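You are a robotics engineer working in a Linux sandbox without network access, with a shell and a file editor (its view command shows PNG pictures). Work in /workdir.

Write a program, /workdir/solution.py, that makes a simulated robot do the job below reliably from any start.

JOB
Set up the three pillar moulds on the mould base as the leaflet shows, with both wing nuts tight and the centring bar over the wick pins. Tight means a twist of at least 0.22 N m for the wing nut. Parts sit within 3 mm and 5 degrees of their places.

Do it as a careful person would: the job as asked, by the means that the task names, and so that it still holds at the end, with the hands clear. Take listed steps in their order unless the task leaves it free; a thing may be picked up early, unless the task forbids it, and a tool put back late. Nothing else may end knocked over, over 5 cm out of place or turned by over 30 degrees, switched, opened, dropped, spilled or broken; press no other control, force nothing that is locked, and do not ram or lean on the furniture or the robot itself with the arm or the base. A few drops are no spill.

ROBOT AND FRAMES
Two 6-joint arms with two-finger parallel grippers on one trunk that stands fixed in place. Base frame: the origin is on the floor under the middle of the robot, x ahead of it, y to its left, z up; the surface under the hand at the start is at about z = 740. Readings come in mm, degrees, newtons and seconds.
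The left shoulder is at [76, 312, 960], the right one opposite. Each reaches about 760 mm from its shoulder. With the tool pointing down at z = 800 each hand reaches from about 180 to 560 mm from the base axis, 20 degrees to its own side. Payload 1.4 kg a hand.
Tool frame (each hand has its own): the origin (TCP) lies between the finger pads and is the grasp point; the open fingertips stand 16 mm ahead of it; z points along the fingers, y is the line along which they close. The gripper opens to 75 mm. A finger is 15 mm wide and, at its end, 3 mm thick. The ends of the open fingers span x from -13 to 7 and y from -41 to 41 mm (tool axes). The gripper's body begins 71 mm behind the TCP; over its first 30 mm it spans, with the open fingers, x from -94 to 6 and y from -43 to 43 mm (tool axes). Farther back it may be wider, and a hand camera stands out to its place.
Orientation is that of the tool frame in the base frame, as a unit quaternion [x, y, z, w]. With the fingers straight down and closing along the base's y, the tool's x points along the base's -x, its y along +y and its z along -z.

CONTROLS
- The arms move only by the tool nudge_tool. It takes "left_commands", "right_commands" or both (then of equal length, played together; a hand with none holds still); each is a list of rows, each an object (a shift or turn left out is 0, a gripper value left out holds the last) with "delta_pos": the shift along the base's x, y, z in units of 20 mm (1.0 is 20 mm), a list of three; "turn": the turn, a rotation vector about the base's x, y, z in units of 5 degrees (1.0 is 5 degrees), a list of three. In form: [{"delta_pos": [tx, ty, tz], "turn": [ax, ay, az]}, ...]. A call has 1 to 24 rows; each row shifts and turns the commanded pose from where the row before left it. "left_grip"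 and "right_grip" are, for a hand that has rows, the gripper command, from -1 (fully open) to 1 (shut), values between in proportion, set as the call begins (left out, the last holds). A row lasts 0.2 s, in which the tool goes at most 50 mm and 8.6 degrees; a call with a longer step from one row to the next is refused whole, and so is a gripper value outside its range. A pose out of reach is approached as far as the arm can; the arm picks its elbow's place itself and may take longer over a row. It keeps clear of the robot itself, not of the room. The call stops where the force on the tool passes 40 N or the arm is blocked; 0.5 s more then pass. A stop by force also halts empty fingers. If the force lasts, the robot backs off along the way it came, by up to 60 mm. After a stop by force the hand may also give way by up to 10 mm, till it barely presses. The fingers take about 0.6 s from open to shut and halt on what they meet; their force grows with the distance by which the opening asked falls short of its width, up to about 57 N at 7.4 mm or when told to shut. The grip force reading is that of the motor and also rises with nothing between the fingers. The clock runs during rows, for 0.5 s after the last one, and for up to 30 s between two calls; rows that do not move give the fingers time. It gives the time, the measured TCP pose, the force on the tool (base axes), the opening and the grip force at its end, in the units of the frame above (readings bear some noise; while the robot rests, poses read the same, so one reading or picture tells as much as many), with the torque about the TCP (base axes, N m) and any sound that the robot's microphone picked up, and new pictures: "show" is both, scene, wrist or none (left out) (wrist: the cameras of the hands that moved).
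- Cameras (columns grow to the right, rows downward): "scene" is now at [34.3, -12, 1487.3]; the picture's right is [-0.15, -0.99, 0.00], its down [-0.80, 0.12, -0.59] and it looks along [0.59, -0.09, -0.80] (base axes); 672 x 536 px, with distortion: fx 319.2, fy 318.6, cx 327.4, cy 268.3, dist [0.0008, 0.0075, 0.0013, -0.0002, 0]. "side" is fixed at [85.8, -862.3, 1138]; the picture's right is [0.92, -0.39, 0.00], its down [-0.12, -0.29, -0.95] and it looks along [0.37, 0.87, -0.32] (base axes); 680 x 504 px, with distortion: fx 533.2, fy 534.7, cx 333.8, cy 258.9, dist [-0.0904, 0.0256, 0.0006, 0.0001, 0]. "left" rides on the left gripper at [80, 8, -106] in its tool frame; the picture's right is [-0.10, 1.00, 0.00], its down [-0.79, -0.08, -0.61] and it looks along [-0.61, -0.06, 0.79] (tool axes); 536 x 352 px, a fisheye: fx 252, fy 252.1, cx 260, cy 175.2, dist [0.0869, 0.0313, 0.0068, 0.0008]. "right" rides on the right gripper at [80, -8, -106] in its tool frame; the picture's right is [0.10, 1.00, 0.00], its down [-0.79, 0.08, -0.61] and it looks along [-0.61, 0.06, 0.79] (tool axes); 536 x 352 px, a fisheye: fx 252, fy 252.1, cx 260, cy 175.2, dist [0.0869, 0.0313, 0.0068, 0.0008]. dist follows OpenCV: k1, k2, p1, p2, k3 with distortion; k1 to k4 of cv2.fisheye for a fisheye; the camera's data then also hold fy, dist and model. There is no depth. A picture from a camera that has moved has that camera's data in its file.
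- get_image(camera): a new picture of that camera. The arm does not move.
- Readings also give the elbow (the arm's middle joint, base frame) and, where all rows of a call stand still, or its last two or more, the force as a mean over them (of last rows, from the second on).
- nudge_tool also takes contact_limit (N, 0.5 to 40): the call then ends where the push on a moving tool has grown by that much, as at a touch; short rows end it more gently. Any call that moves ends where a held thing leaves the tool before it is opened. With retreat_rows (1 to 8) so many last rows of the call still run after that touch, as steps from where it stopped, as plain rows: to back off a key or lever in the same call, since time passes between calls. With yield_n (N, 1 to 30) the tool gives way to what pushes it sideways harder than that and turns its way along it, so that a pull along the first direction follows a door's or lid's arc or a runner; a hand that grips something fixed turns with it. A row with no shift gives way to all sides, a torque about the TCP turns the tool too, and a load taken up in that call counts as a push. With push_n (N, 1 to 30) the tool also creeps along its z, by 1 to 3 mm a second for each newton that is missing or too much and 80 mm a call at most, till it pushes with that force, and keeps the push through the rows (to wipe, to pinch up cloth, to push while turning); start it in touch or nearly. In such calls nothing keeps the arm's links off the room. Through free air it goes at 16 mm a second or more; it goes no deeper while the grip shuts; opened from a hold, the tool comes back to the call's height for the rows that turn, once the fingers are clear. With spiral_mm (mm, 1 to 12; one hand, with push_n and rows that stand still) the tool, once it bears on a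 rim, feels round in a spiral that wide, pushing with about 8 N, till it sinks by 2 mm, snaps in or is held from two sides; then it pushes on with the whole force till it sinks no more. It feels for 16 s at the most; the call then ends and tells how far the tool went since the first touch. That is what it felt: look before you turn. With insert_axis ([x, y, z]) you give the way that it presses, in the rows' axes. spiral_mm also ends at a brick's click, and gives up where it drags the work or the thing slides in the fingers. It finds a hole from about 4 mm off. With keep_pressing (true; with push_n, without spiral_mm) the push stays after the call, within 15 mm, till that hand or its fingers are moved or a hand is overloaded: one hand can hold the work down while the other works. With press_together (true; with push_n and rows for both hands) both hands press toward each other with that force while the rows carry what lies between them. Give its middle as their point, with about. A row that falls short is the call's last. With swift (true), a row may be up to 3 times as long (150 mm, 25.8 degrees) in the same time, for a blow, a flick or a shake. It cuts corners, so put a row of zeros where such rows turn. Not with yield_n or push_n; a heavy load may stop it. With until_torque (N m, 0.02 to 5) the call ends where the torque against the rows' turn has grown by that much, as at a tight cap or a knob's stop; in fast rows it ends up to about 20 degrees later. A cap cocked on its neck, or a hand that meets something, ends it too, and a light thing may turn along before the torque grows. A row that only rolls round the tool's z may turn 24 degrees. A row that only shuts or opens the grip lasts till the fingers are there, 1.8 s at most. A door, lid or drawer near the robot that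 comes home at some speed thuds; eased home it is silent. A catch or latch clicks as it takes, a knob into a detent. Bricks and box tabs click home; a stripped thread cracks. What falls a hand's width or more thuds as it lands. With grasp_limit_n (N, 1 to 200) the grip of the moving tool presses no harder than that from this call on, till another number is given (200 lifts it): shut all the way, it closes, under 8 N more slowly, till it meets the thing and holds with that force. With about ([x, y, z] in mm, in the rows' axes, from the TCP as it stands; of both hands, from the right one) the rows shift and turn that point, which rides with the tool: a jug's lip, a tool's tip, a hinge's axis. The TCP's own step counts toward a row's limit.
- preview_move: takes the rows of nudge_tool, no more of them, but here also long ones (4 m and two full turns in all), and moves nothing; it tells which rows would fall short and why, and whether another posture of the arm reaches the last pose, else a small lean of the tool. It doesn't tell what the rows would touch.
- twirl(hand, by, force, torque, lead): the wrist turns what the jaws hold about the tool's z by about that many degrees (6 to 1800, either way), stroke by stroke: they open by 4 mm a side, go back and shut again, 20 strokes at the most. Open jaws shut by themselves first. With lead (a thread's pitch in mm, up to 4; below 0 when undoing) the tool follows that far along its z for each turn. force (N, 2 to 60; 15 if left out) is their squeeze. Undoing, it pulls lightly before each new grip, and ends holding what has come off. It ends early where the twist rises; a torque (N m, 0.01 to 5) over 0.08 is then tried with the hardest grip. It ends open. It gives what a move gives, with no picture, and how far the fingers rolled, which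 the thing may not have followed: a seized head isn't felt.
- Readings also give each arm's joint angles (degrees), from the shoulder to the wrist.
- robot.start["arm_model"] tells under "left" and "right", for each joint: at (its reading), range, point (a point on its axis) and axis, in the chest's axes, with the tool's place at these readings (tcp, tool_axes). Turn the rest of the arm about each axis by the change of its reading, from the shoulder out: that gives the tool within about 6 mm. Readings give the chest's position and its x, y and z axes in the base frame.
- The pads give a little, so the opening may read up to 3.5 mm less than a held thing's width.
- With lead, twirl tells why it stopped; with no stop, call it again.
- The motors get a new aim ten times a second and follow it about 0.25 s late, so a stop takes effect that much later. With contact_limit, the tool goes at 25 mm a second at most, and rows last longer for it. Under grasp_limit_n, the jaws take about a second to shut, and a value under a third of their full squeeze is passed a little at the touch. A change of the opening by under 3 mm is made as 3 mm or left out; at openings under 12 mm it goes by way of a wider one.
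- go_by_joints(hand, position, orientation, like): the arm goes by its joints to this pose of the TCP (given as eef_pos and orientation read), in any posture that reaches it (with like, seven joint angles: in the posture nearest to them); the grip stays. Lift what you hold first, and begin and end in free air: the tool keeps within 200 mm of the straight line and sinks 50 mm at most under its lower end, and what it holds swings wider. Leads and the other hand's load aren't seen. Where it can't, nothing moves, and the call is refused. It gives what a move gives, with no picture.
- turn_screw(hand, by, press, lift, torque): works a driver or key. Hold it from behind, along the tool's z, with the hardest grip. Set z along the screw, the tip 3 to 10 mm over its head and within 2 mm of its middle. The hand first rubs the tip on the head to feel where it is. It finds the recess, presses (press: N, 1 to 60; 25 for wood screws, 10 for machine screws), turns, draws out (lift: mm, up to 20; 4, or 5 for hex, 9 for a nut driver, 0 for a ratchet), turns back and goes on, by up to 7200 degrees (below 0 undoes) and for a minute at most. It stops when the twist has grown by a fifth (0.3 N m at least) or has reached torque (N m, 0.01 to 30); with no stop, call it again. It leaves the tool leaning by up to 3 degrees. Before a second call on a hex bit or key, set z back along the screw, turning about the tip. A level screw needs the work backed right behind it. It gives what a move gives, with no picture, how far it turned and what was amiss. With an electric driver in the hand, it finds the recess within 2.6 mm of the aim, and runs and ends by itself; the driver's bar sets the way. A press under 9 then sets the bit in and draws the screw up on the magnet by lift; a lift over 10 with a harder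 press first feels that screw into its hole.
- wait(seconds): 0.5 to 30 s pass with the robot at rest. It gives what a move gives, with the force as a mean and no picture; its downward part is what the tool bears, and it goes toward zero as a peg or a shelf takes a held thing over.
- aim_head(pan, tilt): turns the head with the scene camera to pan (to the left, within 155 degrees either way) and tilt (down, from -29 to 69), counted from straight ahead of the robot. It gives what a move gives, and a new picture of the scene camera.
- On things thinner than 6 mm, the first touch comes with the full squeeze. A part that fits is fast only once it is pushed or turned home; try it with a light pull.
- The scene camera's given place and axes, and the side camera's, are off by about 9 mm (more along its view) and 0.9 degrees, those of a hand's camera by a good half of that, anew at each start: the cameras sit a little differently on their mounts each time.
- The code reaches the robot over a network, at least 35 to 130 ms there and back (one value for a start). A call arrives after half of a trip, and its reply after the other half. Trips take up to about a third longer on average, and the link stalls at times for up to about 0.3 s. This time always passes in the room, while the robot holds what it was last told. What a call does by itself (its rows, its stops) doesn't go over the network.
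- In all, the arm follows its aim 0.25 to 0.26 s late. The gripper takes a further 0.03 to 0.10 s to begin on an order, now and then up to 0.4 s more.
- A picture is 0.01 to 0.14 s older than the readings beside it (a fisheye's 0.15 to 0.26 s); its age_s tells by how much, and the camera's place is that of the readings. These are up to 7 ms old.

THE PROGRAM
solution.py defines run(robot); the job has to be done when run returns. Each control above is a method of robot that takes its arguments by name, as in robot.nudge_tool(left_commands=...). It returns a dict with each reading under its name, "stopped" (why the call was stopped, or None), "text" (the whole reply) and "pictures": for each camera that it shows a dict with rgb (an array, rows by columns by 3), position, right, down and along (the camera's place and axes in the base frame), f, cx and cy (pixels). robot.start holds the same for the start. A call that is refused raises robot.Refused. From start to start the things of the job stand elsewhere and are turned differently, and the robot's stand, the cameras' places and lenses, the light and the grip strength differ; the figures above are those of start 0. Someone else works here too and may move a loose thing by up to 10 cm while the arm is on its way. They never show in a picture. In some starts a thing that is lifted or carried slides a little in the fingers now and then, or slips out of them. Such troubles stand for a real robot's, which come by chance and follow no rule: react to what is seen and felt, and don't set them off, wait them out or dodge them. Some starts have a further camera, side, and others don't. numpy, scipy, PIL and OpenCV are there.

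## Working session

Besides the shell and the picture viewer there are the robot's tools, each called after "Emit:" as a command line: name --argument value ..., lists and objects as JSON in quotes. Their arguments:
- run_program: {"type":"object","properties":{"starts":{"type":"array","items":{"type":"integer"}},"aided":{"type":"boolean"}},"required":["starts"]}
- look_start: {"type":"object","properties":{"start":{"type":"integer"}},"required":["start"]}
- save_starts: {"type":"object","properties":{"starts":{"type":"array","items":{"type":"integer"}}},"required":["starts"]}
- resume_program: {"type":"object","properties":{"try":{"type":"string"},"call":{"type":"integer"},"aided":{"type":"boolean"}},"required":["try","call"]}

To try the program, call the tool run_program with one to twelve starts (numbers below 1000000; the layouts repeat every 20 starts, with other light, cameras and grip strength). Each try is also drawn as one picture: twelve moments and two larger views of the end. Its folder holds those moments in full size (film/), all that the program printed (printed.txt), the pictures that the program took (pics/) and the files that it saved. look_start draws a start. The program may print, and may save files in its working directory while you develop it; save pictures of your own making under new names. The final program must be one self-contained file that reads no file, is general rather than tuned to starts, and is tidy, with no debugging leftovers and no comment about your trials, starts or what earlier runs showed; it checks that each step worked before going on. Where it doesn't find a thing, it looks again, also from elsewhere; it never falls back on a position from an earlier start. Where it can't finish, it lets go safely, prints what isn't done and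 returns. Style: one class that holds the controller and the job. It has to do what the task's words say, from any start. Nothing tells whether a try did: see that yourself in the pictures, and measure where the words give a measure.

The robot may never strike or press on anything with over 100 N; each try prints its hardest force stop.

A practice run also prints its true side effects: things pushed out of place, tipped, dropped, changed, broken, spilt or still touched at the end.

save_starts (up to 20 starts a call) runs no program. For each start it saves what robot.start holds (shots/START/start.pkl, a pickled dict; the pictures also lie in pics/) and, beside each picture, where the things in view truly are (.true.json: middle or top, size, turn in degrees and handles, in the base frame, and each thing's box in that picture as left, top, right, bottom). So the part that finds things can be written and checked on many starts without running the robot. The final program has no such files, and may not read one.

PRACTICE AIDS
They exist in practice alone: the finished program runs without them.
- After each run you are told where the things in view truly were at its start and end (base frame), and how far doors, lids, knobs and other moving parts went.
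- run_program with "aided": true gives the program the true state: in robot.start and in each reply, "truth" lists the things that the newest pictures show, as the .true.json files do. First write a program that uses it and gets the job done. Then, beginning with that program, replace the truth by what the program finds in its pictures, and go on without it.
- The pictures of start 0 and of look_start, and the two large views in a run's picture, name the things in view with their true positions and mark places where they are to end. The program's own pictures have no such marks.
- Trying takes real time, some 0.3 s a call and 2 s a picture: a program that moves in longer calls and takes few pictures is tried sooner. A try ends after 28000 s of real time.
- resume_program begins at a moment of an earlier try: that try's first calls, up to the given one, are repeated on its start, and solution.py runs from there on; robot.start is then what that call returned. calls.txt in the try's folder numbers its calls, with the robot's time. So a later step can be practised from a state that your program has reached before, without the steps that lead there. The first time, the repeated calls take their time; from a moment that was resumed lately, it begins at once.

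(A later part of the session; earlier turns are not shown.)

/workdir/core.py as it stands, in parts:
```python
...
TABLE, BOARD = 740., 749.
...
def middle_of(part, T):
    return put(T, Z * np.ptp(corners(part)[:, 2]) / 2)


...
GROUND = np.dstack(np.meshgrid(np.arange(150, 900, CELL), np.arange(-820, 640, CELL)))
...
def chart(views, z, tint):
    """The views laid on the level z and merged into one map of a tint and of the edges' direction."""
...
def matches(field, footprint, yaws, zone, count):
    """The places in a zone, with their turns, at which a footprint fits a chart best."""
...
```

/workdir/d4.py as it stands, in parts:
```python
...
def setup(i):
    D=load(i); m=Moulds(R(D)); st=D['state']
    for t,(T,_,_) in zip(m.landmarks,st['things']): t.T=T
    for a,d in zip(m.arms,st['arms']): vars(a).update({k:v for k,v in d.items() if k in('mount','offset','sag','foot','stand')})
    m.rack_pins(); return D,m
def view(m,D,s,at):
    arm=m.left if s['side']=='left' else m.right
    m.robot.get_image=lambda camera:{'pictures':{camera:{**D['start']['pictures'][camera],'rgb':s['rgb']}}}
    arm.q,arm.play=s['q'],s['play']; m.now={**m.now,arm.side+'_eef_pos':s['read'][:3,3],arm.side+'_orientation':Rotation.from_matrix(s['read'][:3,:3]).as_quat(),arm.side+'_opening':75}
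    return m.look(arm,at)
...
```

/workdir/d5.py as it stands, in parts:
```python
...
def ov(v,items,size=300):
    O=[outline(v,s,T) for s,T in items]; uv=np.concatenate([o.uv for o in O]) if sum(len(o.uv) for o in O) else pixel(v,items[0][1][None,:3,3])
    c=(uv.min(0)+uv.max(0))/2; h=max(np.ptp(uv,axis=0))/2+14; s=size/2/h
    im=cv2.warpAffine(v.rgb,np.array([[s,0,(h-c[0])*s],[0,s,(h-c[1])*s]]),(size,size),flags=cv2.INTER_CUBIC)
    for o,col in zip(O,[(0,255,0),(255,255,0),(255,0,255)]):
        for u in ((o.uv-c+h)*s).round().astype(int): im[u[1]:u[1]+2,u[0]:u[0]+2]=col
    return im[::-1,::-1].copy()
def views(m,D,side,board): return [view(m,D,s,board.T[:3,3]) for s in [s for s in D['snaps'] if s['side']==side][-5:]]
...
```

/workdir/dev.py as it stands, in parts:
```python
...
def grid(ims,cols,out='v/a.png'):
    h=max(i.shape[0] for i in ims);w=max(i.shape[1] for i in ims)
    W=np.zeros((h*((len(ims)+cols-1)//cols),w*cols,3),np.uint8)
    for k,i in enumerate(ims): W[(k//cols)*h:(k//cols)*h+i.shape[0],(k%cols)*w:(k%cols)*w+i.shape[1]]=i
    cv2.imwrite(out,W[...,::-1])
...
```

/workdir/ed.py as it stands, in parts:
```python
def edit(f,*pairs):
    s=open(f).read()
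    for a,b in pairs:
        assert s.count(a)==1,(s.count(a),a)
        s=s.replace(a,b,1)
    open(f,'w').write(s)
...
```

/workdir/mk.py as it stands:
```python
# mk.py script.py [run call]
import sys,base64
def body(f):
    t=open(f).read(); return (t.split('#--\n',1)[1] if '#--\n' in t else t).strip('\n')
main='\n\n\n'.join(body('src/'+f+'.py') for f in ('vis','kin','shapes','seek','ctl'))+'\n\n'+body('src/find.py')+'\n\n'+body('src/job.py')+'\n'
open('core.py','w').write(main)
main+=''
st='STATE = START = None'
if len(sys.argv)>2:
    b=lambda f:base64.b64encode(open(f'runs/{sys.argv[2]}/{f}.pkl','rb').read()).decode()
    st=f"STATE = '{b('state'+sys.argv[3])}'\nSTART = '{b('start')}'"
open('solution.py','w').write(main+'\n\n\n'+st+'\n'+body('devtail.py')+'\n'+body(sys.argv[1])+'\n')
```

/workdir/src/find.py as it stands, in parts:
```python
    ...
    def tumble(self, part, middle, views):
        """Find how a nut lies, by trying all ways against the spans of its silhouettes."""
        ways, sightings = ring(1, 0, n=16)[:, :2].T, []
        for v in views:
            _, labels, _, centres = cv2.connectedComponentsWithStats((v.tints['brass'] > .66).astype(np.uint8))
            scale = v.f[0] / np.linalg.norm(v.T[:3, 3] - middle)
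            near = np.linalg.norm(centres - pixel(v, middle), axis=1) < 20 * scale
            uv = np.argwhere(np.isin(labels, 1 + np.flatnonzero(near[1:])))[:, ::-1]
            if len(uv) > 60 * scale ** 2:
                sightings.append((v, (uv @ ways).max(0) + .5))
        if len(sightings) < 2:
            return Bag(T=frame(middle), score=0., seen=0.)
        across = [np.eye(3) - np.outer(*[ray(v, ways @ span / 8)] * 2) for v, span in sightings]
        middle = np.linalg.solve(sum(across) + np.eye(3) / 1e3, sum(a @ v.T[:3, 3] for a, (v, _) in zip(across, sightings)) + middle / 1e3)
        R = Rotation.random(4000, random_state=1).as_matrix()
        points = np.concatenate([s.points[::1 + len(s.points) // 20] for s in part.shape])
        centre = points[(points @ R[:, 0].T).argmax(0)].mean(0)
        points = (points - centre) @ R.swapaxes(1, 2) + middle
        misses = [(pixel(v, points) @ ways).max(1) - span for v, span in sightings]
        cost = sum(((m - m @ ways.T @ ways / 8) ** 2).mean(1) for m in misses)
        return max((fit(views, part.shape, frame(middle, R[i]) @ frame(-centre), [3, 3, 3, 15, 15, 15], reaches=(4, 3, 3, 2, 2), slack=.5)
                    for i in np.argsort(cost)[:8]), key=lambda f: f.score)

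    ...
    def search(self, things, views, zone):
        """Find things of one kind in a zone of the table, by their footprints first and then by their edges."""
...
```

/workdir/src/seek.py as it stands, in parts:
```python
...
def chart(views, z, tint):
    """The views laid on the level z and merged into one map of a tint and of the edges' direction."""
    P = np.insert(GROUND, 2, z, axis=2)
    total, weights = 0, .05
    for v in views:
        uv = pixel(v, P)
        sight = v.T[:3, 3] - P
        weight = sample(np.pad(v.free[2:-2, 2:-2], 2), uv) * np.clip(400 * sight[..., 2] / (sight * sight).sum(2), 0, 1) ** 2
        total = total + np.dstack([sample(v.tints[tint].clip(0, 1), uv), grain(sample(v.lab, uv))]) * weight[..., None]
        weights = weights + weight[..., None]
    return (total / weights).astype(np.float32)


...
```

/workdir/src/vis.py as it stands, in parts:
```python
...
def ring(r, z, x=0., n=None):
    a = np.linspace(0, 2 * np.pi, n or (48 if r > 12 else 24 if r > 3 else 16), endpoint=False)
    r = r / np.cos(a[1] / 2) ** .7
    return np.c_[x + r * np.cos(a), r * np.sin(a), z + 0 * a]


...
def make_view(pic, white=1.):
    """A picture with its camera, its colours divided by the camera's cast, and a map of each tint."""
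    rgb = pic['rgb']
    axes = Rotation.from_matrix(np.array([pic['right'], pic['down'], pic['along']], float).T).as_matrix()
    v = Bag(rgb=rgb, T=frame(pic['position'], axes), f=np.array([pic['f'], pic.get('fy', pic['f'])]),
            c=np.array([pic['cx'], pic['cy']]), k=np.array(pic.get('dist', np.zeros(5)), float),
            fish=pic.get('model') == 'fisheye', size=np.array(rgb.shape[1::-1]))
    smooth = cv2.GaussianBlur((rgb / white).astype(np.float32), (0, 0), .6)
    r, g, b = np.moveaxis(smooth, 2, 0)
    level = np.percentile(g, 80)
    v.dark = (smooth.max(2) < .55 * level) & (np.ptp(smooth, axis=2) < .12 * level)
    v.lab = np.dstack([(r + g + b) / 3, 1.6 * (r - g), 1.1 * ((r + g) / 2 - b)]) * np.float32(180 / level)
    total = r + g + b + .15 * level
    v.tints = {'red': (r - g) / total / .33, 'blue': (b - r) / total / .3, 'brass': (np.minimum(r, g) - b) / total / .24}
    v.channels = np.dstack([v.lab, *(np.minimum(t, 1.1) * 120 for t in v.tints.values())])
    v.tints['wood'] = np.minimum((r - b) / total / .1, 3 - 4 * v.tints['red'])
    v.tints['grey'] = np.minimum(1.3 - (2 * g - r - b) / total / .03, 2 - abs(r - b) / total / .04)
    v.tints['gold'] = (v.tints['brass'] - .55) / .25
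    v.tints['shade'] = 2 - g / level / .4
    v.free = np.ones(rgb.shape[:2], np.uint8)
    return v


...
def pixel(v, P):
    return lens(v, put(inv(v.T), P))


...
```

```bash
cd /workdir; cat devtail.py; echo -----; cat s11.py; echo -----; cat s12.py; echo ----; cat d4.py; echo ----; cat data.py; echo; echo ---; cat t31.py; echo ---; cat d3.py; echo ---; cat d5.py; cat ed.py
```

```text
import pickle, base64, time as _time, traceback
np.set_printoptions(precision=1, suppress=True, linewidth=200)
LOG, FITS, PICS, BEAR, CALLS, SNAPS = [], [], [], [], [], []
_fit = fit
def fit(views, shape, T, doubt, others=(), reaches=(5, 3, 2, 2), prior=None, **k):
    k['reaches'] = reaches
    if prior is not None: k['prior'] = prior
    f = _fit(views, shape, T, doubt, others, **k)
    m = Dev.me
    name = next((t.name for t in m.things if t.shape is shape), '?')
    FITS.append(dict(name=name, views=[(getattr(v,'n',-1), getattr(v,'side',''), v.T) for v in views], free=[np.packbits(v.free) for v in views], T0=k.get('prior', T), T1=T, T=f.T, score=f.score, seen=f.seen, doubt=doubt, k=k,
                     others=[(next((t.name for t in m.things if t.shape is s), '?'), at) for s, at in others]))
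    LOG.append(f"   fit#{len(FITS)-1} {name} pic{[getattr(v,'n',-1) for v in views]} score {f.score:.2f} seen {f.seen:.0f} d {gap(f.T, k.get('prior', T))}")
    return f
class Spy:
    def __init__(s, robot): s.r, s.start, s.Refused, s.n, s.last = robot, robot.start, robot.Refused, 0, None
    def __getattr__(s, name):
        def f(**k):
            r = getattr(s.r, name)(**k); s.n += 1; s.last = r
            if name != 'get_image': CALLS.append((s.n, name, k, {a: b for a, b in r.items() if a not in ('pictures', 'truth')}))
            side = k.get('hand') or k.get('camera') or ('left' if 'left_commands' in k else 'right')
            if name != 'get_image' and side in ('left', 'right'):
                LOG.append(f"{s.n} {r['time']} {name[:5]} {side[0]} n{len(k.get(side+'_commands',[]))} { {a:b for a,b in k.items() if 'commands' not in a} or ''} {np.array(r[side+'_eef_pos'])} F{np.array(r[side+'_force'])} o{r[side+'_opening']} {r['stopped'] or ''}"
                           + ''.join(' | ' + l for l in r['text'].split('\n') if not l.startswith(('time','left_','right_','chest','head pan','left joints','right joints'))))
            return r
        return f
def truth_pose(t, h):
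    R = turn(Z * t['yaw'])
    if t['tilt'] > 45 and 'tube' in t['name']: R = R @ turn((X if t['tilt'] > 80 else -Y) * t['tilt'])
    return frame(t['centre'], R) @ frame(-Z * h / 2)
class Dev(Moulds):
    offsets = [(0, 0, 0), (0, 0, 0), (1.5, 0, 0), (-1.5, 0, 0), (0, 1.5, 0), (0, -1.5, 0)]
    def bear(self, arm, *a):
        r = super().bear(arm, *a); BEAR.append((arm.side, arm.q, arm.lead, self.now[arm.side + '_force'], self.now[arm.side + '_ft_torque'], a[2])); return r
    def tr(self, p):
        c = put(p.T, corners(p).mean(0)); L = [t for t in self.truth or [] if t['name'].replace('mould ', '') in p.name]
        return L and (lambda t: (t['centre'], t['yaw'], t['tilt']))(min(L, key=lambda t: np.linalg.norm(t['centre'] - c)))
    def inspect(self, p):
        super().inspect(p); self.note('INSPECT', p.name, put(p.T, Z * np.ptp(corners(p)[:, 2]) / 2), np.degrees(np.arccos(p.T[2, 2])).round(), p.flat, self.tr(p))
    def __init__(self, robot):
        Dev.me = self; super().__init__(Spy(robot))
    def note(self, *a): LOG.append('>> ' + ' '.join(str(x) for x in a))
    def snap(self, arm):
        v = super().snap(arm); v.n, v.side = self.robot.n, arm.side; PICS.append(v.n); SNAPS.append(dict(n=v.n, side=arm.side, T=v.T, q=arm.q, play=arm.play, read=reading(self.now, arm.side), opening=self.now[arm.side + '_opening'], truth=self.robot.last.get('truth')))
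        self.truth = self.robot.last.get('truth'); return v
    def plan(self, part):
        m = self.last_move = super().plan(part); self.note('PLAN', part.name, m.arm.side, 'cost %.1f' % m.cost, 'final', m.final, 'grasp', next(i for i, g in enumerate(part.grasps) if g is m.grasp), m.start[:3, 3], m.end[:3, 3], 'tilts', *[np.degrees(np.arccos(np.clip(x,-1,1))).round() for x in (-(m.start @ m.grasp.T)[2, 2], -(m.end @ m.grasp.T)[2, 2], m.end[2, 2])]); return m
    def from_truth(self, truth):
        by = lambda n: [t for t in truth if t['name'] == n]
        self.base.T = truth_pose(by('mould base')[0], 116)
        pins = sorted(by('wick pin'), key=lambda t: t['centre'][1]); P = np.array([t['centre'] for t in pins], float)
        yaw = angle(Z, Y, P[-1] - P[0]); self.boards[0].T = frame([*P.mean(0)[:2], 740], turn(Z * yaw)) @ frame(-91.5 * X)
        pl = by('clamp plate')[0]; self.plate.T = truth_pose(pl, 6); self.boards[1].T = frame([*pl['centre'][:2], 740], turn(Z * pl['yaw'])) @ frame(26 * Y)
        for p, t in zip(self.pins, pins): p.T = truth_pose(t, 126)
        for n, s, u in zip(SIZES, self.seals, self.tubes):
            s.T = truth_pose(by(n + ' seal')[0], 13); u.T = truth_pose(by(n + ' mould tube')[0], 80)
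        self.bar.T = truth_pose(by('centring bar')[0], 12)
        for p, t in zip(self.nuts, by('wing nut')): p.T = truth_pose(t, 20)
        px, py = P.mean(0)[:2]
        self.things += [make_thing('wall', None, [block((0, 200), (-600, 600), (0, 300))], T=frame([px + 110, 0, 740], turn(Y * 15))),
                        make_thing('wall', None, [block((-200, 150), (-500, 500), (800, 890)), block((-200, px - 150), (py + 350, 1200), (700, 1500))], T=frame())]
    def refresh(self, *parts):
        for a in self.arms:
            if abs(a.q[1:5] - FOLDED).max() > 10: self.park(a)
        self.call('aim_head', pan=-8, tilt=58); self.truth = self.now['truth']
        for p in parts:
            c, yaw, tilt = self.tr(p); p.T = truth_pose(dict(centre=c, yaw=yaw, tilt=tilt, name=p.name), np.ptp(corners(p)[:, 2]))
    def state(self):
        return pickle.dumps(dict(n=self.robot.n, errors=self.errors, things=[(t.T, t.seat, None if t.shape else t.blocks) for t in self.things],
                                 arms=[{k: v for k, v in vars(a).items() if k not in ('marks', 'sights', 'held', 'view')} for a in self.arms]))
    def restore(self, blob):
        s = pickle.loads(base64.b64decode(blob)); self.robot.n, self.errors = s['n'], s['errors']
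        for i, (T, seat, blocks) in enumerate(s['things']):
            if i >= len(self.things): self.things.append(make_thing('wall', None, blocks))
            self.things[i].T, self.things[i].seat = T, seat
        for a, d in zip(self.arms, s['arms']): vars(a).update(d); a.lead = d.get('lead', np.zeros(6))
    def mark(self, label):
        self.call('wait', seconds=.5); LOG.append(f'== MARK {label} call {self.robot.n}'); open(f'state{self.robot.n}.pkl', 'wb').write(self.state())
def run(robot):
    t0 = _time.time()
    if STATE:
        s = pickle.loads(base64.b64decode(STATE)); robot.start = {**pickle.loads(base64.b64decode(START)), **{k: v for k, v in robot.start.items() if k != 'pictures'}}
        for p in robot.start['pictures'].values(): p['rgb'] = np.full((352, 536, 3), 100, np.uint8)
    open('start.pkl', 'wb').write(pickle.dumps({**robot.start, 'truth': None, 'pictures': {c: {k: v for k, v in p.items() if k != 'rgb'} for c, p in robot.start['pictures'].items()}}))
    m = Dev(robot)
    if STATE: m.restore(STATE)
    try:
        script(m)
    except Exception:
        print(traceback.format_exc()[-700:])
    open('log.txt', 'w').write('\n'.join(LOG) + '\n'); pickle.dump(FITS, open('fits.pkl', 'wb')); pickle.dump(CALLS, open('calls.pkl', 'wb')); pickle.dump(SNAPS, open('snaps.pkl', 'wb')); pickle.dump(BEAR, open('bear.pkl', 'wb')); pickle.dump(PICS, open('picnums.pkl', 'wb'))
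    print('calls', m.robot.n, 'real', round(_time.time() - t0))
-----
LEAD = 1.25
def screwed(stud, degrees):
    degrees = np.asarray(degrees, float)
    R = spin(Z, -degrees)
    return frames(stud - R @ stud - np.multiply.outer(degrees / 360 * LEAD, Z), R)
def strokes(self, arm, nut, T, grasps):
    way = screwed(T[:3, 3], np.arange(0, 360, 10))[:, None] @ T @ np.array([g.T for g in grasps])
    q = joints(arm, way)
    fine = room(arm, q) > 2
    if fine.any(): fine[fine] = self.clearance(arm, way[fine], 50, nut) > .5
    fine &= np.roll(fine, -1, 0) & (abs(np.roll(q[..., 5], -1, 0) - q[..., 5]) < 60)
    return np.array([np.cumprod(np.roll(fine, -k, 0), 0).sum(0) for k in range(36)]) * 10
def pins(m, arm):
    views = []
    mid = put(m.base.T, Z * 120)
    poses = m.vantages(arm, mid, (70, 100), 20)
    sights = unit((poses @ arm.mount)[:, :3, 3] - mid)
    for i in 0, (np.arange(len(poses)) / len(poses) + 5 * np.maximum(sights @ sights[0], .6)).argmin():
        m.travel(arm, poses[i]); views.append(m.look(arm, mid))
    m.note('truth pins', [(t['centre'], t['tilt']) for t in m.truth if t['name'] == 'wick pin'])
def script(m):
    nut = m.nuts[1]
    m.inspect(nut)
    home = m.base.T @ nut.home
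    start, taken = m.choices(nut, [nut.T], 30)
    sw = np.array([strokes(m, a, nut, home, nut.grasps[:6]) for a in m.arms])
    cost = start[:, :, :6] + np.where(sw > 30, 20 * (1 - sw / 230), np.inf)
    i, j, k = np.unravel_index(cost.argmin(), cost.shape)
    arm, g, T0 = m.arms[i], nut.grasps[k], screwed(home[:3, 3], 10 * j) @ home
    m.note('choice', i, j, k, sw[i, j, k])
    m.pick(Bag(arm=arm, grasp=g, start=taken[i, 0, k]), nut)
    held = arm.held; stud = T0[:3, 3]
    aim = lambda h: frame(h * Z) @ T @ inv(held.T)
    def rep(label): m.note(label, gap(m.pose(arm) @ held.T, T), m.now[arm.side + '_force'], m.now[arm.side + '_ft_torque'], 'lead', arm.lead, m.now[arm.side + '_opening'])
    height = lambda: gap(m.pose(arm) @ held.T, T)[2]
    T = T0
    m.travel(arm, aim(22), 15)
    for h in (14, 5):
        m.settle(arm, aim(h), 1, 2, held.T[:3, 3])
        m.check_hold(arm, m.look(arm, T[:3, 3]))
    for yaw, off in ((40, (1.8, 0, 0)), (100, (0, 0, 0)), (10, (0, 0, 0))):
        T = frame(off) @ screwed(stud, yaw) @ T0
        m.follow(arm, between(m.pose(arm), aim(4), 8, 6))
        m.settle(arm, aim(3), .5, 4, held.T[:3, 3]); rep('hover')
        m.lower(arm, T, -4); here = height()
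        for total in range(0, 121, 20):
            if total:
                m.bear(arm, screwed(T[:3, 3], total - 20) @ aim(here), held.T[:3, 3], -3 * Z, 0, 0.)
                m.follow(arm, screwed(T[:3, 3], total - 20 + np.arange(5, 21, 5)) @ aim(here), touch=True); rep(f'turn {total}')
            m.bear(arm, screwed(T[:3, 3], total) @ aim(here), held.T[:3, 3], 3.5 * Z, 0, 0.); rep('  pull')
            if height() < here + 3.5: break
            m.line(arm, screwed(T[:3, 3], total) @ aim(here + 1))
        if yaw == 10: break
        for back in range(total - 20, -41, -20):
            m.follow(arm, screwed(T[:3, 3], back + np.arange(15, -1, -5)) @ aim(height()), touch=True); rep(f'undo {back}')
            if height() > here + 3.5: break
        else:
            m.note('stuck'); break
    m.relax(arm)
    m.release(arm); nut.T = screwed(stud, total) @ T
    turned = 0
    for n in range(30):
        sw = strokes(m, arm, nut, nut.T, nut.grasps[:6])[::18]
        j, k = np.unravel_index((np.minimum(sw, 200) - 10 * np.array([g.cost for g in nut.grasps[:6]])).argmax(), sw.shape)
        g = nut.grasps[k]; nut.T = nut.T @ nut.same[j]
        m.travel(arm, nut.T @ g.T @ frame(-25 * Z), 8)
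        found = m.refit(nut, [m.look(arm, nut.T[:3, 3])], 6, [2, 2, .5, .3, .3, 8]); m.note('nut', gap(found.T, nut.T), found.score, m.tr(nut))
        nut.T = found.T
        for back in (8, 0): m.line(arm, nut.T @ g.T @ frame(-back * Z), 8)
        m.settle(arm, nut.T @ g.T, .8, 2, g.pad)
        w = m.grip(arm, 0, 200); at = m.pose(arm)
        sweep = min(sw[j, k] - 5, 220)
        r = m.follow(arm, screwed(put(at, inv(g.T)[:3, 3]), np.arange(5, sweep + 1, 5)) @ at, until_torque=.3)
        done = -angle(Z, at[:3, 1], m.pose(arm)[:3, 1]) % 360; turned += done
        m.note('stroke', k, sweep, round(done), turned, w, r, m.now[arm.side + '_force'], m.now[arm.side + '_ft_torque'])
        if r:
            m.mark('seated')
            for e in range(12):
                now = m.pose(arm)
                m.follow(arm, screwed(put(now, inv(g.T)[:3, 3]), [4, 8]) @ now, touch=True)
                m.note('more', round(-angle(Z, at[:3, 1], m.pose(arm)[:3, 1]) % 360, 1), m.now[arm.side + '_ft_torque'], arm.lead, m.now[arm.side + '_opening'])
                if m.now[arm.side + '_ft_torque'][2] > .6: break
            m.relax(arm)
        nut.T = screwed(nut.T[:3, 3], done) @ nut.T
        m.grip(arm, 50); m.line(arm, m.pose(arm) @ frame(-25 * Z), 10)
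        if r: break
    nut.seat = nut.home
    m.mark('nuts')
    pins(m, arm)
    for pin in m.pins[:2]:
        T = m.base.T @ pin.home
        top = put(T, Z * 126)
        R = pointing(angle(Z, X, top - arm.points[0]), 15, 0)
        P = frame(top - 6 * Z - R @ [-2, 0, 10], R)
        m.grip(arm, 30); m.travel(arm, P @ frame(-30 * Z), 8); m.look(arm, top); m.line(arm, P); m.settle(arm, P)
        m.note('pin', m.tr(pin), put(T, Z * 63), 'y', R[:, 1])
        m.grip(arm, 0, 10); m.look(arm, top); m.note('gripped', m.tr(pin))
        for d in (-3, -6):
            m.settle(arm, frame(R[:, 0] * -d) @ P, .7, 2); m.look(arm, top); m.note('shift', R[:, 0] * -d, m.tr(pin), m.now[arm.side + '_force'])
        m.grip(arm, 30); m.line(arm, P @ frame(-30 * Z)); m.look(arm, top); m.note('let go', m.tr(pin))
    pins(m, arm)
    m.mark('pins')
-----
def script(m):
    m.fold(m.left)
    for a in m.arms: m.park(a)
    m.call('aim_head', pan=-8, tilt=58); m.from_truth(m.now['truth'])
    pickle.dump(m.now, open('scene.pkl', 'wb'))
    m.things.append(make_thing('wall', None, [block((150, 900), (-800, 600), (700, 829))], T=frame()))
    m.calibrate(); m.note(m.errors[48:], '\n', m.errors[:48].reshape(2, 24))
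    m.things.pop()
    m.call('aim_head', pan=-8, tilt=58); pickle.dump(m.now, open('scene2.pkl', 'wb'))
    m.mark('calibrated')
----
from d3 import *
def setup(i):
    D=load(i); m=Moulds(R(D)); st=D['state']
    for t,(T,_,_) in zip(m.landmarks,st['things']): t.T=T
    for a,d in zip(m.arms,st['arms']): vars(a).update({k:v for k,v in d.items() if k in('mount','offset','sag','foot','stand')})
    m.rack_pins(); return D,m
def view(m,D,s,at):
    arm=m.left if s['side']=='left' else m.right
    m.robot.get_image=lambda camera:{'pictures':{camera:{**D['start']['pictures'][camera],'rgb':s['rgb']}}}
    arm.q,arm.play=s['q'],s['play']; m.now={**m.now,arm.side+'_eef_pos':s['read'][:3,3],arm.side+'_orientation':Rotation.from_matrix(s['read'][:3,:3]).as_quat(),arm.side+'_opening':75}
    return m.look(arm,at)
def report(m,D):
    out=[]; g=lambda n:[t for t in D['truth'] if t['name']==n]
    off=np.mean([t.T[:2,3]-g(n)[0]['centre'][:2] for t,n in zip(m.landmarks,('mould base','seal board','clamp board'))],0)
    for p in m.parts:
        if p.kind=='pin': continue
        L=[t for t in D['truth'] if t['name'].replace('mould ','')==p.name]
        if p.T is None: out.append(f'**{p.name} LOST** {L[0]["centre"]} t{L[0]["tilt"]}'); continue
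        c=middle_of(p,p.T)-[*off,0]; t=min(L,key=lambda t:np.linalg.norm(c-t['centre'])); e=np.linalg.norm(c-t['centre']); tilt=np.degrees(np.arccos(p.T[2,2]))
        if p.kind=='tube': tilt=min(tilt,180-tilt)
        dy=abs(wrap(angle(Z,X,p.T[:3,0])-t['yaw'],360 if p.kind=='plate' else 180)) if p.kind in('plate','bar') else 0
        bad=e>7 or abs(tilt-t['tilt'])>(12 if p.kind!='nut' else 40) or dy>5
        out.append(f"{'**' if bad else ''}{p.name.split()[-1][:2]} {p.worth:.2f} e{e:.0f}"+(f" t{tilt:.0f}/{t['tilt']} y{dy:.0f}**" if bad else ''))
    return ' '.join(out)
if __name__=='__main__':
  for i in map(int,sys.argv[1:]):
    D,m=setup(i); t0=time.time(); rest=[]
    m.find_bench.__func__
    for side,board,kinds in (('left',m.boards[0],('seal','tube')),('right',m.boards[1],('plate','nut','bar'))):
        V=[view(m,D,s,board.T[:3,3]) for s in D['snaps'] if s['side']==side][-5:] if 0 else [view(m,D,s,board.T[:3,3]) for s in [s for s in D['snaps'] if s['side']==side][-5:]]
        zone=np.linalg.norm(GROUND-board.T[:2,3],axis=2)<330
        for kind in kinds:
            ps=[p for p in m.parts if p.kind==kind]; m.search(ps,V,zone)
            ok=[p for p in ps if p.T is not None]
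            rest.append(f"{kind[:2]} {max([f.worth for f,t in m.found if all(np.linalg.norm(middle_of(t,f.T)-middle_of(p,p.T))>25 for p in ok)],default=0):.2f}")
    print(i,round(time.time()-t0),report(m,D),'| false',*rest,flush=True)
----
# offline access to the calibration runs 030/031
import sys,glob,os,pickle,importlib.util,base64
sys.path.insert(0,'/workdir/src')
import numpy as np, cv2
np.set_printoptions(precision=1,suppress=True,linewidth=200)
def rundir(i): return glob.glob(f'/workdir/runs/03[01]_start{i}')[0]
def files(d):
    fs=sorted((f for f in glob.glob(f'{d}/pics/*.png') if not os.path.basename(f).startswith('000') and 'scene' not in f and 'side' not in f),key=lambda f:int(os.path.basename(f).split('_')[0]))
    return fs
def load(i):
    d=rundir(i); P=lambda n:pickle.load(open(f'{d}/{n}.pkl','rb'))
    snaps=P('snaps')
    for s,f in zip(snaps,files(d)): s['rgb']=cv2.imread(f)[...,::-1].copy()
    st=P('start')
    for c,p in st['pictures'].items(): p['rgb']=cv2.imread(f'{d}/pics/000_{c}.png')[...,::-1].copy()
    tr={}
    for L in [P('scene')['truth']]+[s['truth'] for s in snaps]:
        for t in L or []: tr[t['name'],tuple(t['centre'])]=t
    return dict(start=st,scene=P('scene'),scene2=P('scene2'),snaps=snaps,state=pickle.load(open(glob.glob(f'{d}/state*.pkl')[0],'rb')),truth=list(tr.values()))

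---
from fv import *
np.set_printoptions(precision=1,suppress=True,linewidth=200)
S,m,F,view=load_run('029_start1')
from solution import spread
st=pickle.load(open('runs/029_start1/state1013.pkl','rb'))
for t,(T,seat,b) in zip(m.things,st['things']): t.T=T
B=[f for f in F if f['name']=='base']
def anchored(f):
    n,side,T=f['views'][0]; v=view(n,side,T); v.free=np.unpackbits(f['free'][0]).reshape(v.free.shape)
    g=m.refit(m.plate,[v],12,[3,3,3,.5,.5,.5]); print('plate',round(g.score,2),gap(g.T,m.plate.T),'base',round(f['score'],2),gap(f['T'],f['T0']))
    v.T=m.plate.T@inv(g.T)@v.T; return v
V=[anchored(f) for f in B[-14:]]
def tops(views,pin):
    home=m.base.T@pin.home
    dx,dy=spread(*[np.arange(-9,9.1,.5)]*2)
    P=put(home,np.c_[dx,dy,0*dx+126][:,None]*np.c_[[.86,.89,.92,.95,.975,.99,1.03]])
    score=0
    for v in views:
        rgb=v.rgb.astype(np.float32); grey=cv2.GaussianBlur(rgb.min(2)/(rgb.max(2)+15),(0,0),.8)
        side=unit(np.cross(Z,P-v.T[:3,3]))*3.2
        mid,a,b=(sample(grey,pixel(v,P+s*side)) for s in (0,-1,1))
        score=score+(mid-np.maximum(a,b))@[1,1,1,1,1,1,-1.5]/6/len(views)
    i=score.argmax(); return home[:3,:3]@[dx[i],dy[i],0],score[i]
base=frame([382,-100,740],turn(Z*148))
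for views,truth in ((V[:2],[(334,-70),(385,-101),(432,-130)]),(V[-2:],[(331,-69),(380,-99),(432,-130)])):
    for pin,t in zip(m.pins,truth): print(tops(views,pin),[tops([v],pin)[0][:2] for v in views],2*(t-(base@pin.home)[:2,3]))
---
from data import *
import core as C
from core import *
import time
class R:
    def __init__(s,D): s.D=D; s.start=D['start']; s.n=0
    def aim_head(s,**k): s.n+=1; return s.D['scene']
def bench(i):
    D=load(i); m=Moulds(R(D)); t=time.time(); m.find_bench(); return D,m,time.time()-t
if __name__=='__main__':
  for i in map(int,sys.argv[1:]):
    D,m,t=bench(i); g=lambda n:[t for t in D['truth'] if t['name']==n][0]
    out=[]
    for th,n,o in zip(m.landmarks+m.furniture,('mould base','seal board','clamp board','mould leaflet','clamp board'),(0,0,0,96.5,0)):
        out.append(n+' lost' if th.T is None else f"{th.kind} {th.worth:.2f} {(put(th.T,o*X)[:2]-g(n)['centre'][:2]).round().astype(int)} {int(wrap(angle(Z,X,th.T[:3,0])-g(n)['yaw'],90))}")
    print(i,m.robot.n,round(t),*out,sep=' | ')
---
from d4 import *
from dev import grid
def ov(v,items,size=300):
    O=[outline(v,s,T) for s,T in items]; uv=np.concatenate([o.uv for o in O]) if sum(len(o.uv) for o in O) else pixel(v,items[0][1][None,:3,3])
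    c=(uv.min(0)+uv.max(0))/2; h=max(np.ptp(uv,axis=0))/2+14; s=size/2/h
    im=cv2.warpAffine(v.rgb,np.array([[s,0,(h-c[0])*s],[0,s,(h-c[1])*s]]),(size,size),flags=cv2.INTER_CUBIC)
    for o,col in zip(O,[(0,255,0),(255,255,0),(255,0,255)]):
        for u in ((o.uv-c+h)*s).round().astype(int): im[u[1]:u[1]+2,u[0]:u[0]+2]=col
    return im[::-1,::-1].copy()
def views(m,D,side,board): return [view(m,D,s,board.T[:3,3]) for s in [s for s in D['snaps'] if s['side']==side][-5:]]
if __name__=='__main__':
    ims=[]
    D,m=setup(10); V=views(m,D,'right',m.boards[1]); m.search([m.plate],V,np.linalg.norm(GROUND-m.boards[1].T[:2,3],axis=2)<330)
    print([(round(f.score,2),round(angle(Z,X,f.T[:3,0]))) for f,t in m.found]); ims+=[ov(v,[(m.plate.shape,m.plate.T)]) for v in V]
    for i,k in ((10,1),(10,0),(18,1),(5,2)):
        D,m=setup(i); V=views(m,D,'left',m.boards[0]); m.search(m.tubes,V,np.linalg.norm(GROUND-m.boards[0].T[:2,3],axis=2)<330)
        p=m.tubes[k]; t=[t for t in D['truth'] if t['name'].replace('mould ','')==p.name][0]; off=m.boards[0].T[:2,3]-[t for t in D['truth'] if t['name']=='seal board'][0]['centre'][:2]
        T=frame(t['centre']+np.r_[off,0],turn(Z*t['yaw'])@turn((X if t['tilt']>80 else -Y)*t['tilt']))@frame(-40*Z); f=fit(V,p.shape,T,[6,6,6,10,10,10],m.around(p,T),(6,4,3,2,2),slack=.7)
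        print(i,[v.anchored for v in V],round(f.score,2),f.seen,gap(f.T,T),[(q.name[0],round(g.worth,2),round(np.linalg.norm(middle_of(q,g.T)-middle_of(p,T)))) for g,q in m.found if np.linalg.norm(middle_of(q,g.T)-middle_of(p,T))<40])
        ims+=[ov(v,[(p.shape,f.T)]) for v in V]
    grid(ims,5)
def edit(f,*pairs):
    s=open(f).read()
    for a,b in pairs:
        assert s.count(a)==1,(s.count(a),a)
        s=s.replace(a,b,1)
    open(f,'w').write(s)
def cut(f,a,b,new):
    s=open(f).read(); i=s.index(a); j=len(s) if b is None else s.index(b,i); open(f,'w').write(s[:i]+new+s[j:])
```

```bash
cd /workdir; cat dev.py | head -40; cat > d6.py <<'EOF'
from d4 import *
from dev import grid
ims=[]
for i in map(int,sys.argv[1:]):
    D,m=setup(i); board=m.boards[1]
    V=[view(m,D,s,board.T[:3,3]) for s in [s for s in D['snaps'] if s['side']=='right'][-5:]]
    g=lambda n:[t for t in D['truth'] if t['name']==n]
    off=board.T[:2,3]-g('clamp board')[0]['centre'][:2]
    field=chart(V,TABLE+12,'gold')
    zone=np.linalg.norm(GROUND-board.T[:2,3],axis=2)<330
    ms=matches(field,ring(12,0)[:,:2],[0],zone,6)
    print(i,[(round(float(l),2),round(min(np.linalg.norm(T[:2,3]-off-t['centre'][:2]) for t in g('wing nut')))) for l,T in ms],[(t['centre'][2],t['tilt']) for t in g('wing nut')])
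    for t in g('wing nut')[:1]:
        c=np.array(t['centre'])+[*off,0]
        for v in V:
            u=pixel(v,c); M=np.array([[3,0,60-3*u[0]],[0,3,60-3*u[1]]])
            a=cv2.warpAffine(v.rgb,M,(120,120)); b=cv2.warpAffine((v.tints['brass'].clip(0,1.25)*200).astype(np.uint8),M,(120,120))
            b=cv2.applyColorMap(b,cv2.COLORMAP_JET)[...,::-1]
            ims.append(np.hstack([a,b]))
cv2.imwrite('v/a.png',np.vstack([np.hstack(ims[i:i+5]) for i in range(0,len(ims),5)])[...,::-1])
EOF
OMP_NUM_THREADS=1 python d6.py 0 1 2 3 4 5 6 7
```

```text
import sys; sys.path.insert(0,'/workdir/src')
from vis import *
import pickle
def log(run): return pickle.load(open(f'runs/{run}/log.pkl','rb'))
def pics(run):
    L=log(run); out=[]
    for e in L:
        if e[0]=='get_image':
            v=make_view(e[2]['pictures'][e[1]['camera']]); v.name=e[1]['camera']; v.read=e[3]; v.truth=e[2].get('truth'); out.append(v)
    return L[0][2],out
def grid(ims,cols,out='v/a.png'):
    h=max(i.shape[0] for i in ims);w=max(i.shape[1] for i in ims)
    W=np.zeros((h*((len(ims)+cols-1)//cols),w*cols,3),np.uint8)
    for k,i in enumerate(ims): W[(k//cols)*h:(k//cols)*h+i.shape[0],(k%cols)*w:(k%cols)*w+i.shape[1]]=i
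    cv2.imwrite(out,W[...,::-1])
def draw(v,items,s=1,crop=None,text='',flip=None,size=None):
    """items: (shape,T,others)"""
    os_=[outline(v,*it) for it in items]
    x0,y0,x1,y1=0,0,*v.size
    if crop is not None:
        uv=np.concatenate([o.uv for o in os_]) if crop is True else None
        if crop is True and len(uv):
            c=(uv.min(0)+uv.max(0))/2; h=max(np.ptp(uv,axis=0))/2+12
        elif crop is True: c,h=v.c,100
        else: c,h=np.array(crop[:2]),crop[2]
        x0,y0,x1,y1=c[0]-h,c[1]-h,c[0]+h,c[1]+h; s=(size or 320)/(2*h)
    M=np.array([[s,0,-x0*s],[0,s,-y0*s]],float)
    im=cv2.warpAffine(v.rgb,M,(int(round((x1-x0)*s)),int(round((y1-y0)*s))),flags=cv2.INTER_CUBIC)
    cols=[(0,255,0),(255,255,0),(0,255,255),(255,0,255)]
    for k,o in enumerate(os_):
        for u in ((o.uv-[x0,y0])*s).round().astype(int):
            if 0<=u[1]<im.shape[0] and 0<=u[0]<im.shape[1]: im[u[1]:u[1]+1+(s>2),u[0]:u[0]+1+(s>2)]=cols[k%4]
    if v.fish if flip is None else flip: im=im[::-1,::-1].copy()
    cv2.putText(im,text,(3,14),0,.45,(255,255,0),1)
    return im
from scipy.spatial import cKDTree
def tune(fn,par,groups,spread,its=4,reach=3,others=None,ps=2.0,quiet=False):
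    """groups: list of [views,T]; tunes par (dict) and poses"""
    keys=list(par)
    for it in range(its):
0 [(1.4, 150), (1.27, 166), (1.17, 5), (0.95, 3), (0.85, 121), (0.78, 352)] [(748.0, 92), (755.0, 116)]
1 [(1.39, 64), (1.26, 80), (1.07, 6), (1.03, 8), (0.87, 103), (0.8, 331)] [(755.0, 116), (755.0, 116)]
2 [(1.41, 100), (1.25, 144), (1.04, 5), (0.87, 68), (0.81, 6), (0.81, 315)] [(749.0, 80), (755.0, 116)]
3 [(1.56, 77), (1.49, 95), (1.03, 3), (0.87, 367), (0.86, 5), (0.84, 142)] [(746.0, 116), (755.0, 116)]
4 [(1.4, 96), (1.28, 107), (1.06, 6), (1.0, 3), (0.85, 125), (0.83, 360)] [(755.0, 116), (749.0, 87)]
5 [(1.36, 71), (1.25, 80), (1.06, 7), (0.79, 113), (0.78, 267), (0.78, 8)] [(755.0, 116), (750.0, 0)]
6 [(1.39, 136), (1.34, 88), (1.01, 6), (0.99, 6), (0.86, 198), (0.84, 410)] [(755.0, 116), (754.0, 137)]
7 [(1.43, 83), (1.41, 111), (1.0, 5), (0.97, 4), (0.79, 378), (0.75, 137)] [(755.0, 116), (755.0, 116)]
```

View /workdir/v/a.png

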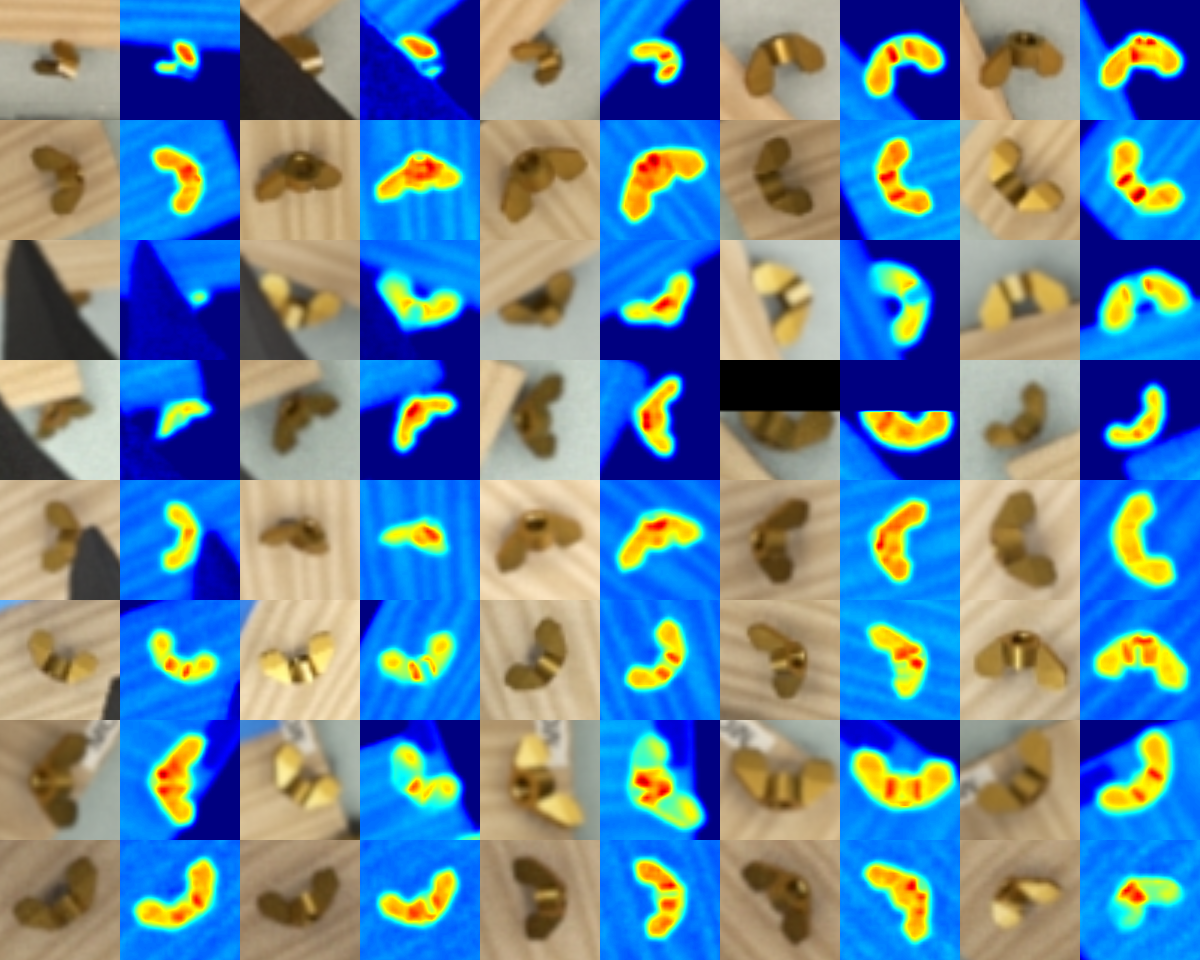

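```bash
cd /workdir; cat > d6.py <<'EOF'
from d4 import *
from dev import grid
ims=[]
for i in map(int,sys.argv[1:]):
    D,m=setup(i); board=m.boards[1]
    V=[view(m,D,s,board.T[:3,3]) for s in [s for s in D['snaps'] if s['side']=='right'][-5:]]
    for v in V[1:3]:
        ims.append(v.rgb[::-1,::-1]); ims.append(cv2.applyColorMap((v.tints['brass'].clip(0,1.25)*200).astype(np.uint8),cv2.COLORMAP_JET)[::-1,::-1,::-1])
grid(ims,2)
EOF
OMP_NUM_THREADS=1 python d6.py 3
```

```text
(no output)
```

View /workdir/v/a.png

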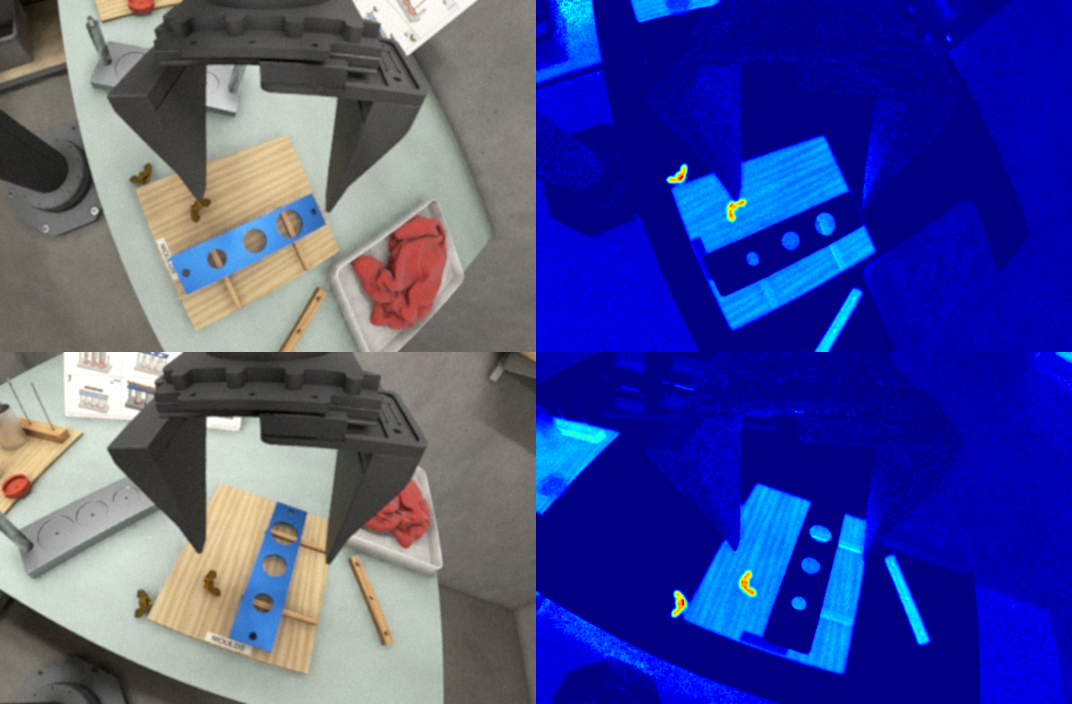

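```bash
cd /workdir; python - <<'EOF'
from ed import *
edit('src/seek.py',("""    return (total / weights).astype(np.float32)
""","""    field = (total / weights).astype(np.float32)
    if tint == 'gold':
        field[..., 1:] = 0
    return field
"""))
edit('src/vis.py',("(v.tints['brass'] - .55) / .25","(v.tints['brass'] - .5) / .2"))
edit('src/find.py',("v.tints['brass'] > .66","v.tints['brass'] > .56"))
EOF
python mk.py s12.py
cat > d7.py <<'EOF'
from d4 import *
for i in map(int,sys.argv[1:]):
    D,m=setup(i); board=m.boards[1]
    V=[view(m,D,s,board.T[:3,3]) for s in [s for s in D['snaps'] if s['side']=='right'][-5:]]
    g=lambda n:[t for t in D['truth'] if t['name']==n]
    off=board.T[:2,3]-g('clamp board')[0]['centre'][:2]
    zone=np.linalg.norm(GROUND-board.T[:2,3],axis=2)<330
    t0=time.time(); m.search(m.nuts,V,zone); out=[]
    for f,p in m.found[::2]:
        c=middle_of(p,f.T)-[*off,0]; t=min(g('wing nut'),key=lambda t:np.linalg.norm(c-t['centre']))
        out.append(f"s{f.score:.2f} w{f.worth:.2f} e{np.linalg.norm(c-t['centre']):.0f} t{np.degrees(np.arccos(f.T[2,2])):.0f}/{t['tilt']}")
    print(i,round(time.time()-t0),[v.anchored+0 for v in V],*out,sep=' | ',flush=True)
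EOF
export OMP_NUM_THREADS=1; (python d7.py 0 1 2 3 4 5 6 7 8 9 > o1.txt 2>&1 & python d7.py 10 11 12 13 14 15 16 17 18 19 > o2.txt 2>&1; wait); cat o1.txt o2.txt
```

```text
0 | 1 | [np.int64(1), np.int64(1), np.int64(1), np.int64(1), np.int64(1)] | s0.30 w0.39 e13 t100/116 | s0.34 w0.41 e16 t119/92
1 | 1 | [np.int64(1), np.int64(1), np.int64(1), np.int64(1), np.int64(1)] | s0.77 w0.85 e1 t117/116 | s0.61 w0.69 e2 t126/116
2 | 1 | [np.int64(1), np.int64(1), np.int64(1), np.int64(1), np.int64(1)] | s0.33 w0.39 e11 t58/116 | s0.29 w0.36 e17 t67/80
3 | 1 | [np.int64(1), np.int64(1), np.int64(1), np.int64(1), np.int64(1)] | s0.24 w0.32 e21 t151/116 | s0.26 w0.32 e21 t60/116
4 | 1 | [np.int64(1), np.int64(1), np.int64(1), np.int64(1), np.int64(1)] | s0.40 w0.48 e11 t73/87 | s0.51 w0.59 e1 t133/116
5 | 1 | [np.int64(1), np.int64(1), np.int64(1), np.int64(1), np.int64(1)] | s0.76 w0.84 e1 t116/116 | s0.35 w0.40 e14 t96/0
6 | 1 | [np.int64(1), np.int64(1), np.int64(1), np.int64(1), np.int64(1)] | s0.28 w0.35 e12 t133/116 | s0.24 w0.30 e16 t119/137
7 | 1 | [np.int64(1), np.int64(1), np.int64(1), np.int64(1), np.int64(1)] | s0.50 w0.58 e2 t93/116 | s0.31 w0.39 e8 t118/116
8 | 1 | [np.int64(1), np.int64(1), np.int64(1), np.int64(1), np.int64(1)] | s0.27 w0.33 e13 t126/74 | s0.24 w0.30 e14 t69/116
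9 | 1 | [np.int64(1), np.int64(1), np.int64(1), np.int64(1), np.int64(1)] | s0.71 w0.79 e1 t140/137 | s0.73 w0.81 e1 t137/135
10 | 1 | [np.int64(1), np.int64(1), np.int64(1), np.int64(1), np.int64(1)] | s0.35 w0.43 e20 t124/116 | s0.29 w0.33 e16 t104/116
11 | 1 | [np.int64(1), np.int64(1), np.int64(1), np.int64(1), np.int64(1)] | s0.23 w0.32 e20 t121/116 | s0.31 w0.39 e11 t164/116
12 | 1 | [np.int64(1), np.int64(1), np.int64(1), np.int64(1), np.int64(1)] | s0.62 w0.70 e2 t122/116 | s0.28 w0.35 e27 t72/95
13 | 1 | [np.int64(1), np.int64(1), np.int64(1), np.int64(1), np.int64(1)] | s0.58 w0.66 e2 t129/116 | s0.39 w0.45 e4 t130/138
14 | 1 | [np.int64(1), np.int64(1), np.int64(1), np.int64(1), np.int64(1)] | s0.77 w0.85 e1 t118/116 | s0.28 w0.33 e14 t122/116
15 | 1 | [np.int64(1), np.int64(1), np.int64(1), np.int64(1), np.int64(1)] | s0.50 w0.58 e5 t124/116 | s0.68 w0.76 e1 t116/116
16 | 1 | [np.int64(1), np.int64(1), np.int64(1), np.int64(1), np.int64(1)] | s0.28 w0.36 e12 t125/116 | s0.33 w0.39 e12 t159/119
17 | 1 | [np.int64(1), np.int64(1), np.int64(1), np.int64(1), np.int64(1)] | s0.34 w0.42 e23 t119/116 | s0.28 w0.33 e28 t73/95
18 | 1 | [np.int64(1), np.int64(1), np.int64(1), np.int64(1), np.int64(1)] | s0.46 w0.55 e3 t109/116 | s0.31 w0.37 e12 t95/91
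19 | 1 | [np.int64(1), np.int64(1), np.int64(1), np.int64(1), np.int64(1)] | s0.30 w0.39 e12 t131/116 | s0.41 w0.49 e10 t135/116
```

```bash
cd /workdir; cat > d6.py <<'EOF'
from d5 import *
ims=[]
for i in map(int,sys.argv[1:]):
    D,m=setup(i); board=m.boards[1]
    V=views(m,D,'right',board)
    g=lambda n:[t for t in D['truth'] if t['name']==n]
    off=board.T[:2,3]-g('clamp board')[0]['centre'][:2]
    zone=np.linalg.norm(GROUND-board.T[:2,3],axis=2)<330
    m.search(m.nuts,V,zone)
    print([T[:2,3]-off for l,T in matches(chart(V,TABLE+12,'gold'),ring(12,0)[:,:2],[0],zone,6)],[t['centre'] for t in g('wing nut')])
    for f,p in m.found[::2]:
        print(middle_of(p,f.T)-[*off,0])
        ims+=[ov(v,[(p.shape,f.T)],220) for v in V]
grid(ims,5)
EOF
OMP_NUM_THREADS=1 python d6.py 3 10
```

```text
[array([ 455.2, -397.4]), array([ 395.2, -321.4])] [[396.0, -319.0, 746.0], [456.0, -396.0, 755.0]]
[ 451.6 -390.7  774.6]
[ 392.1 -317.4  766.3]
[array([ 495.7, -349.6]), array([ 617.7, -539.6])] [[493.0, -350.0, 755.0], [614.0, -534.0, 755.0]]
[ 482.4 -347.5  771.8]
[ 607.7 -525.7  766.7]
```

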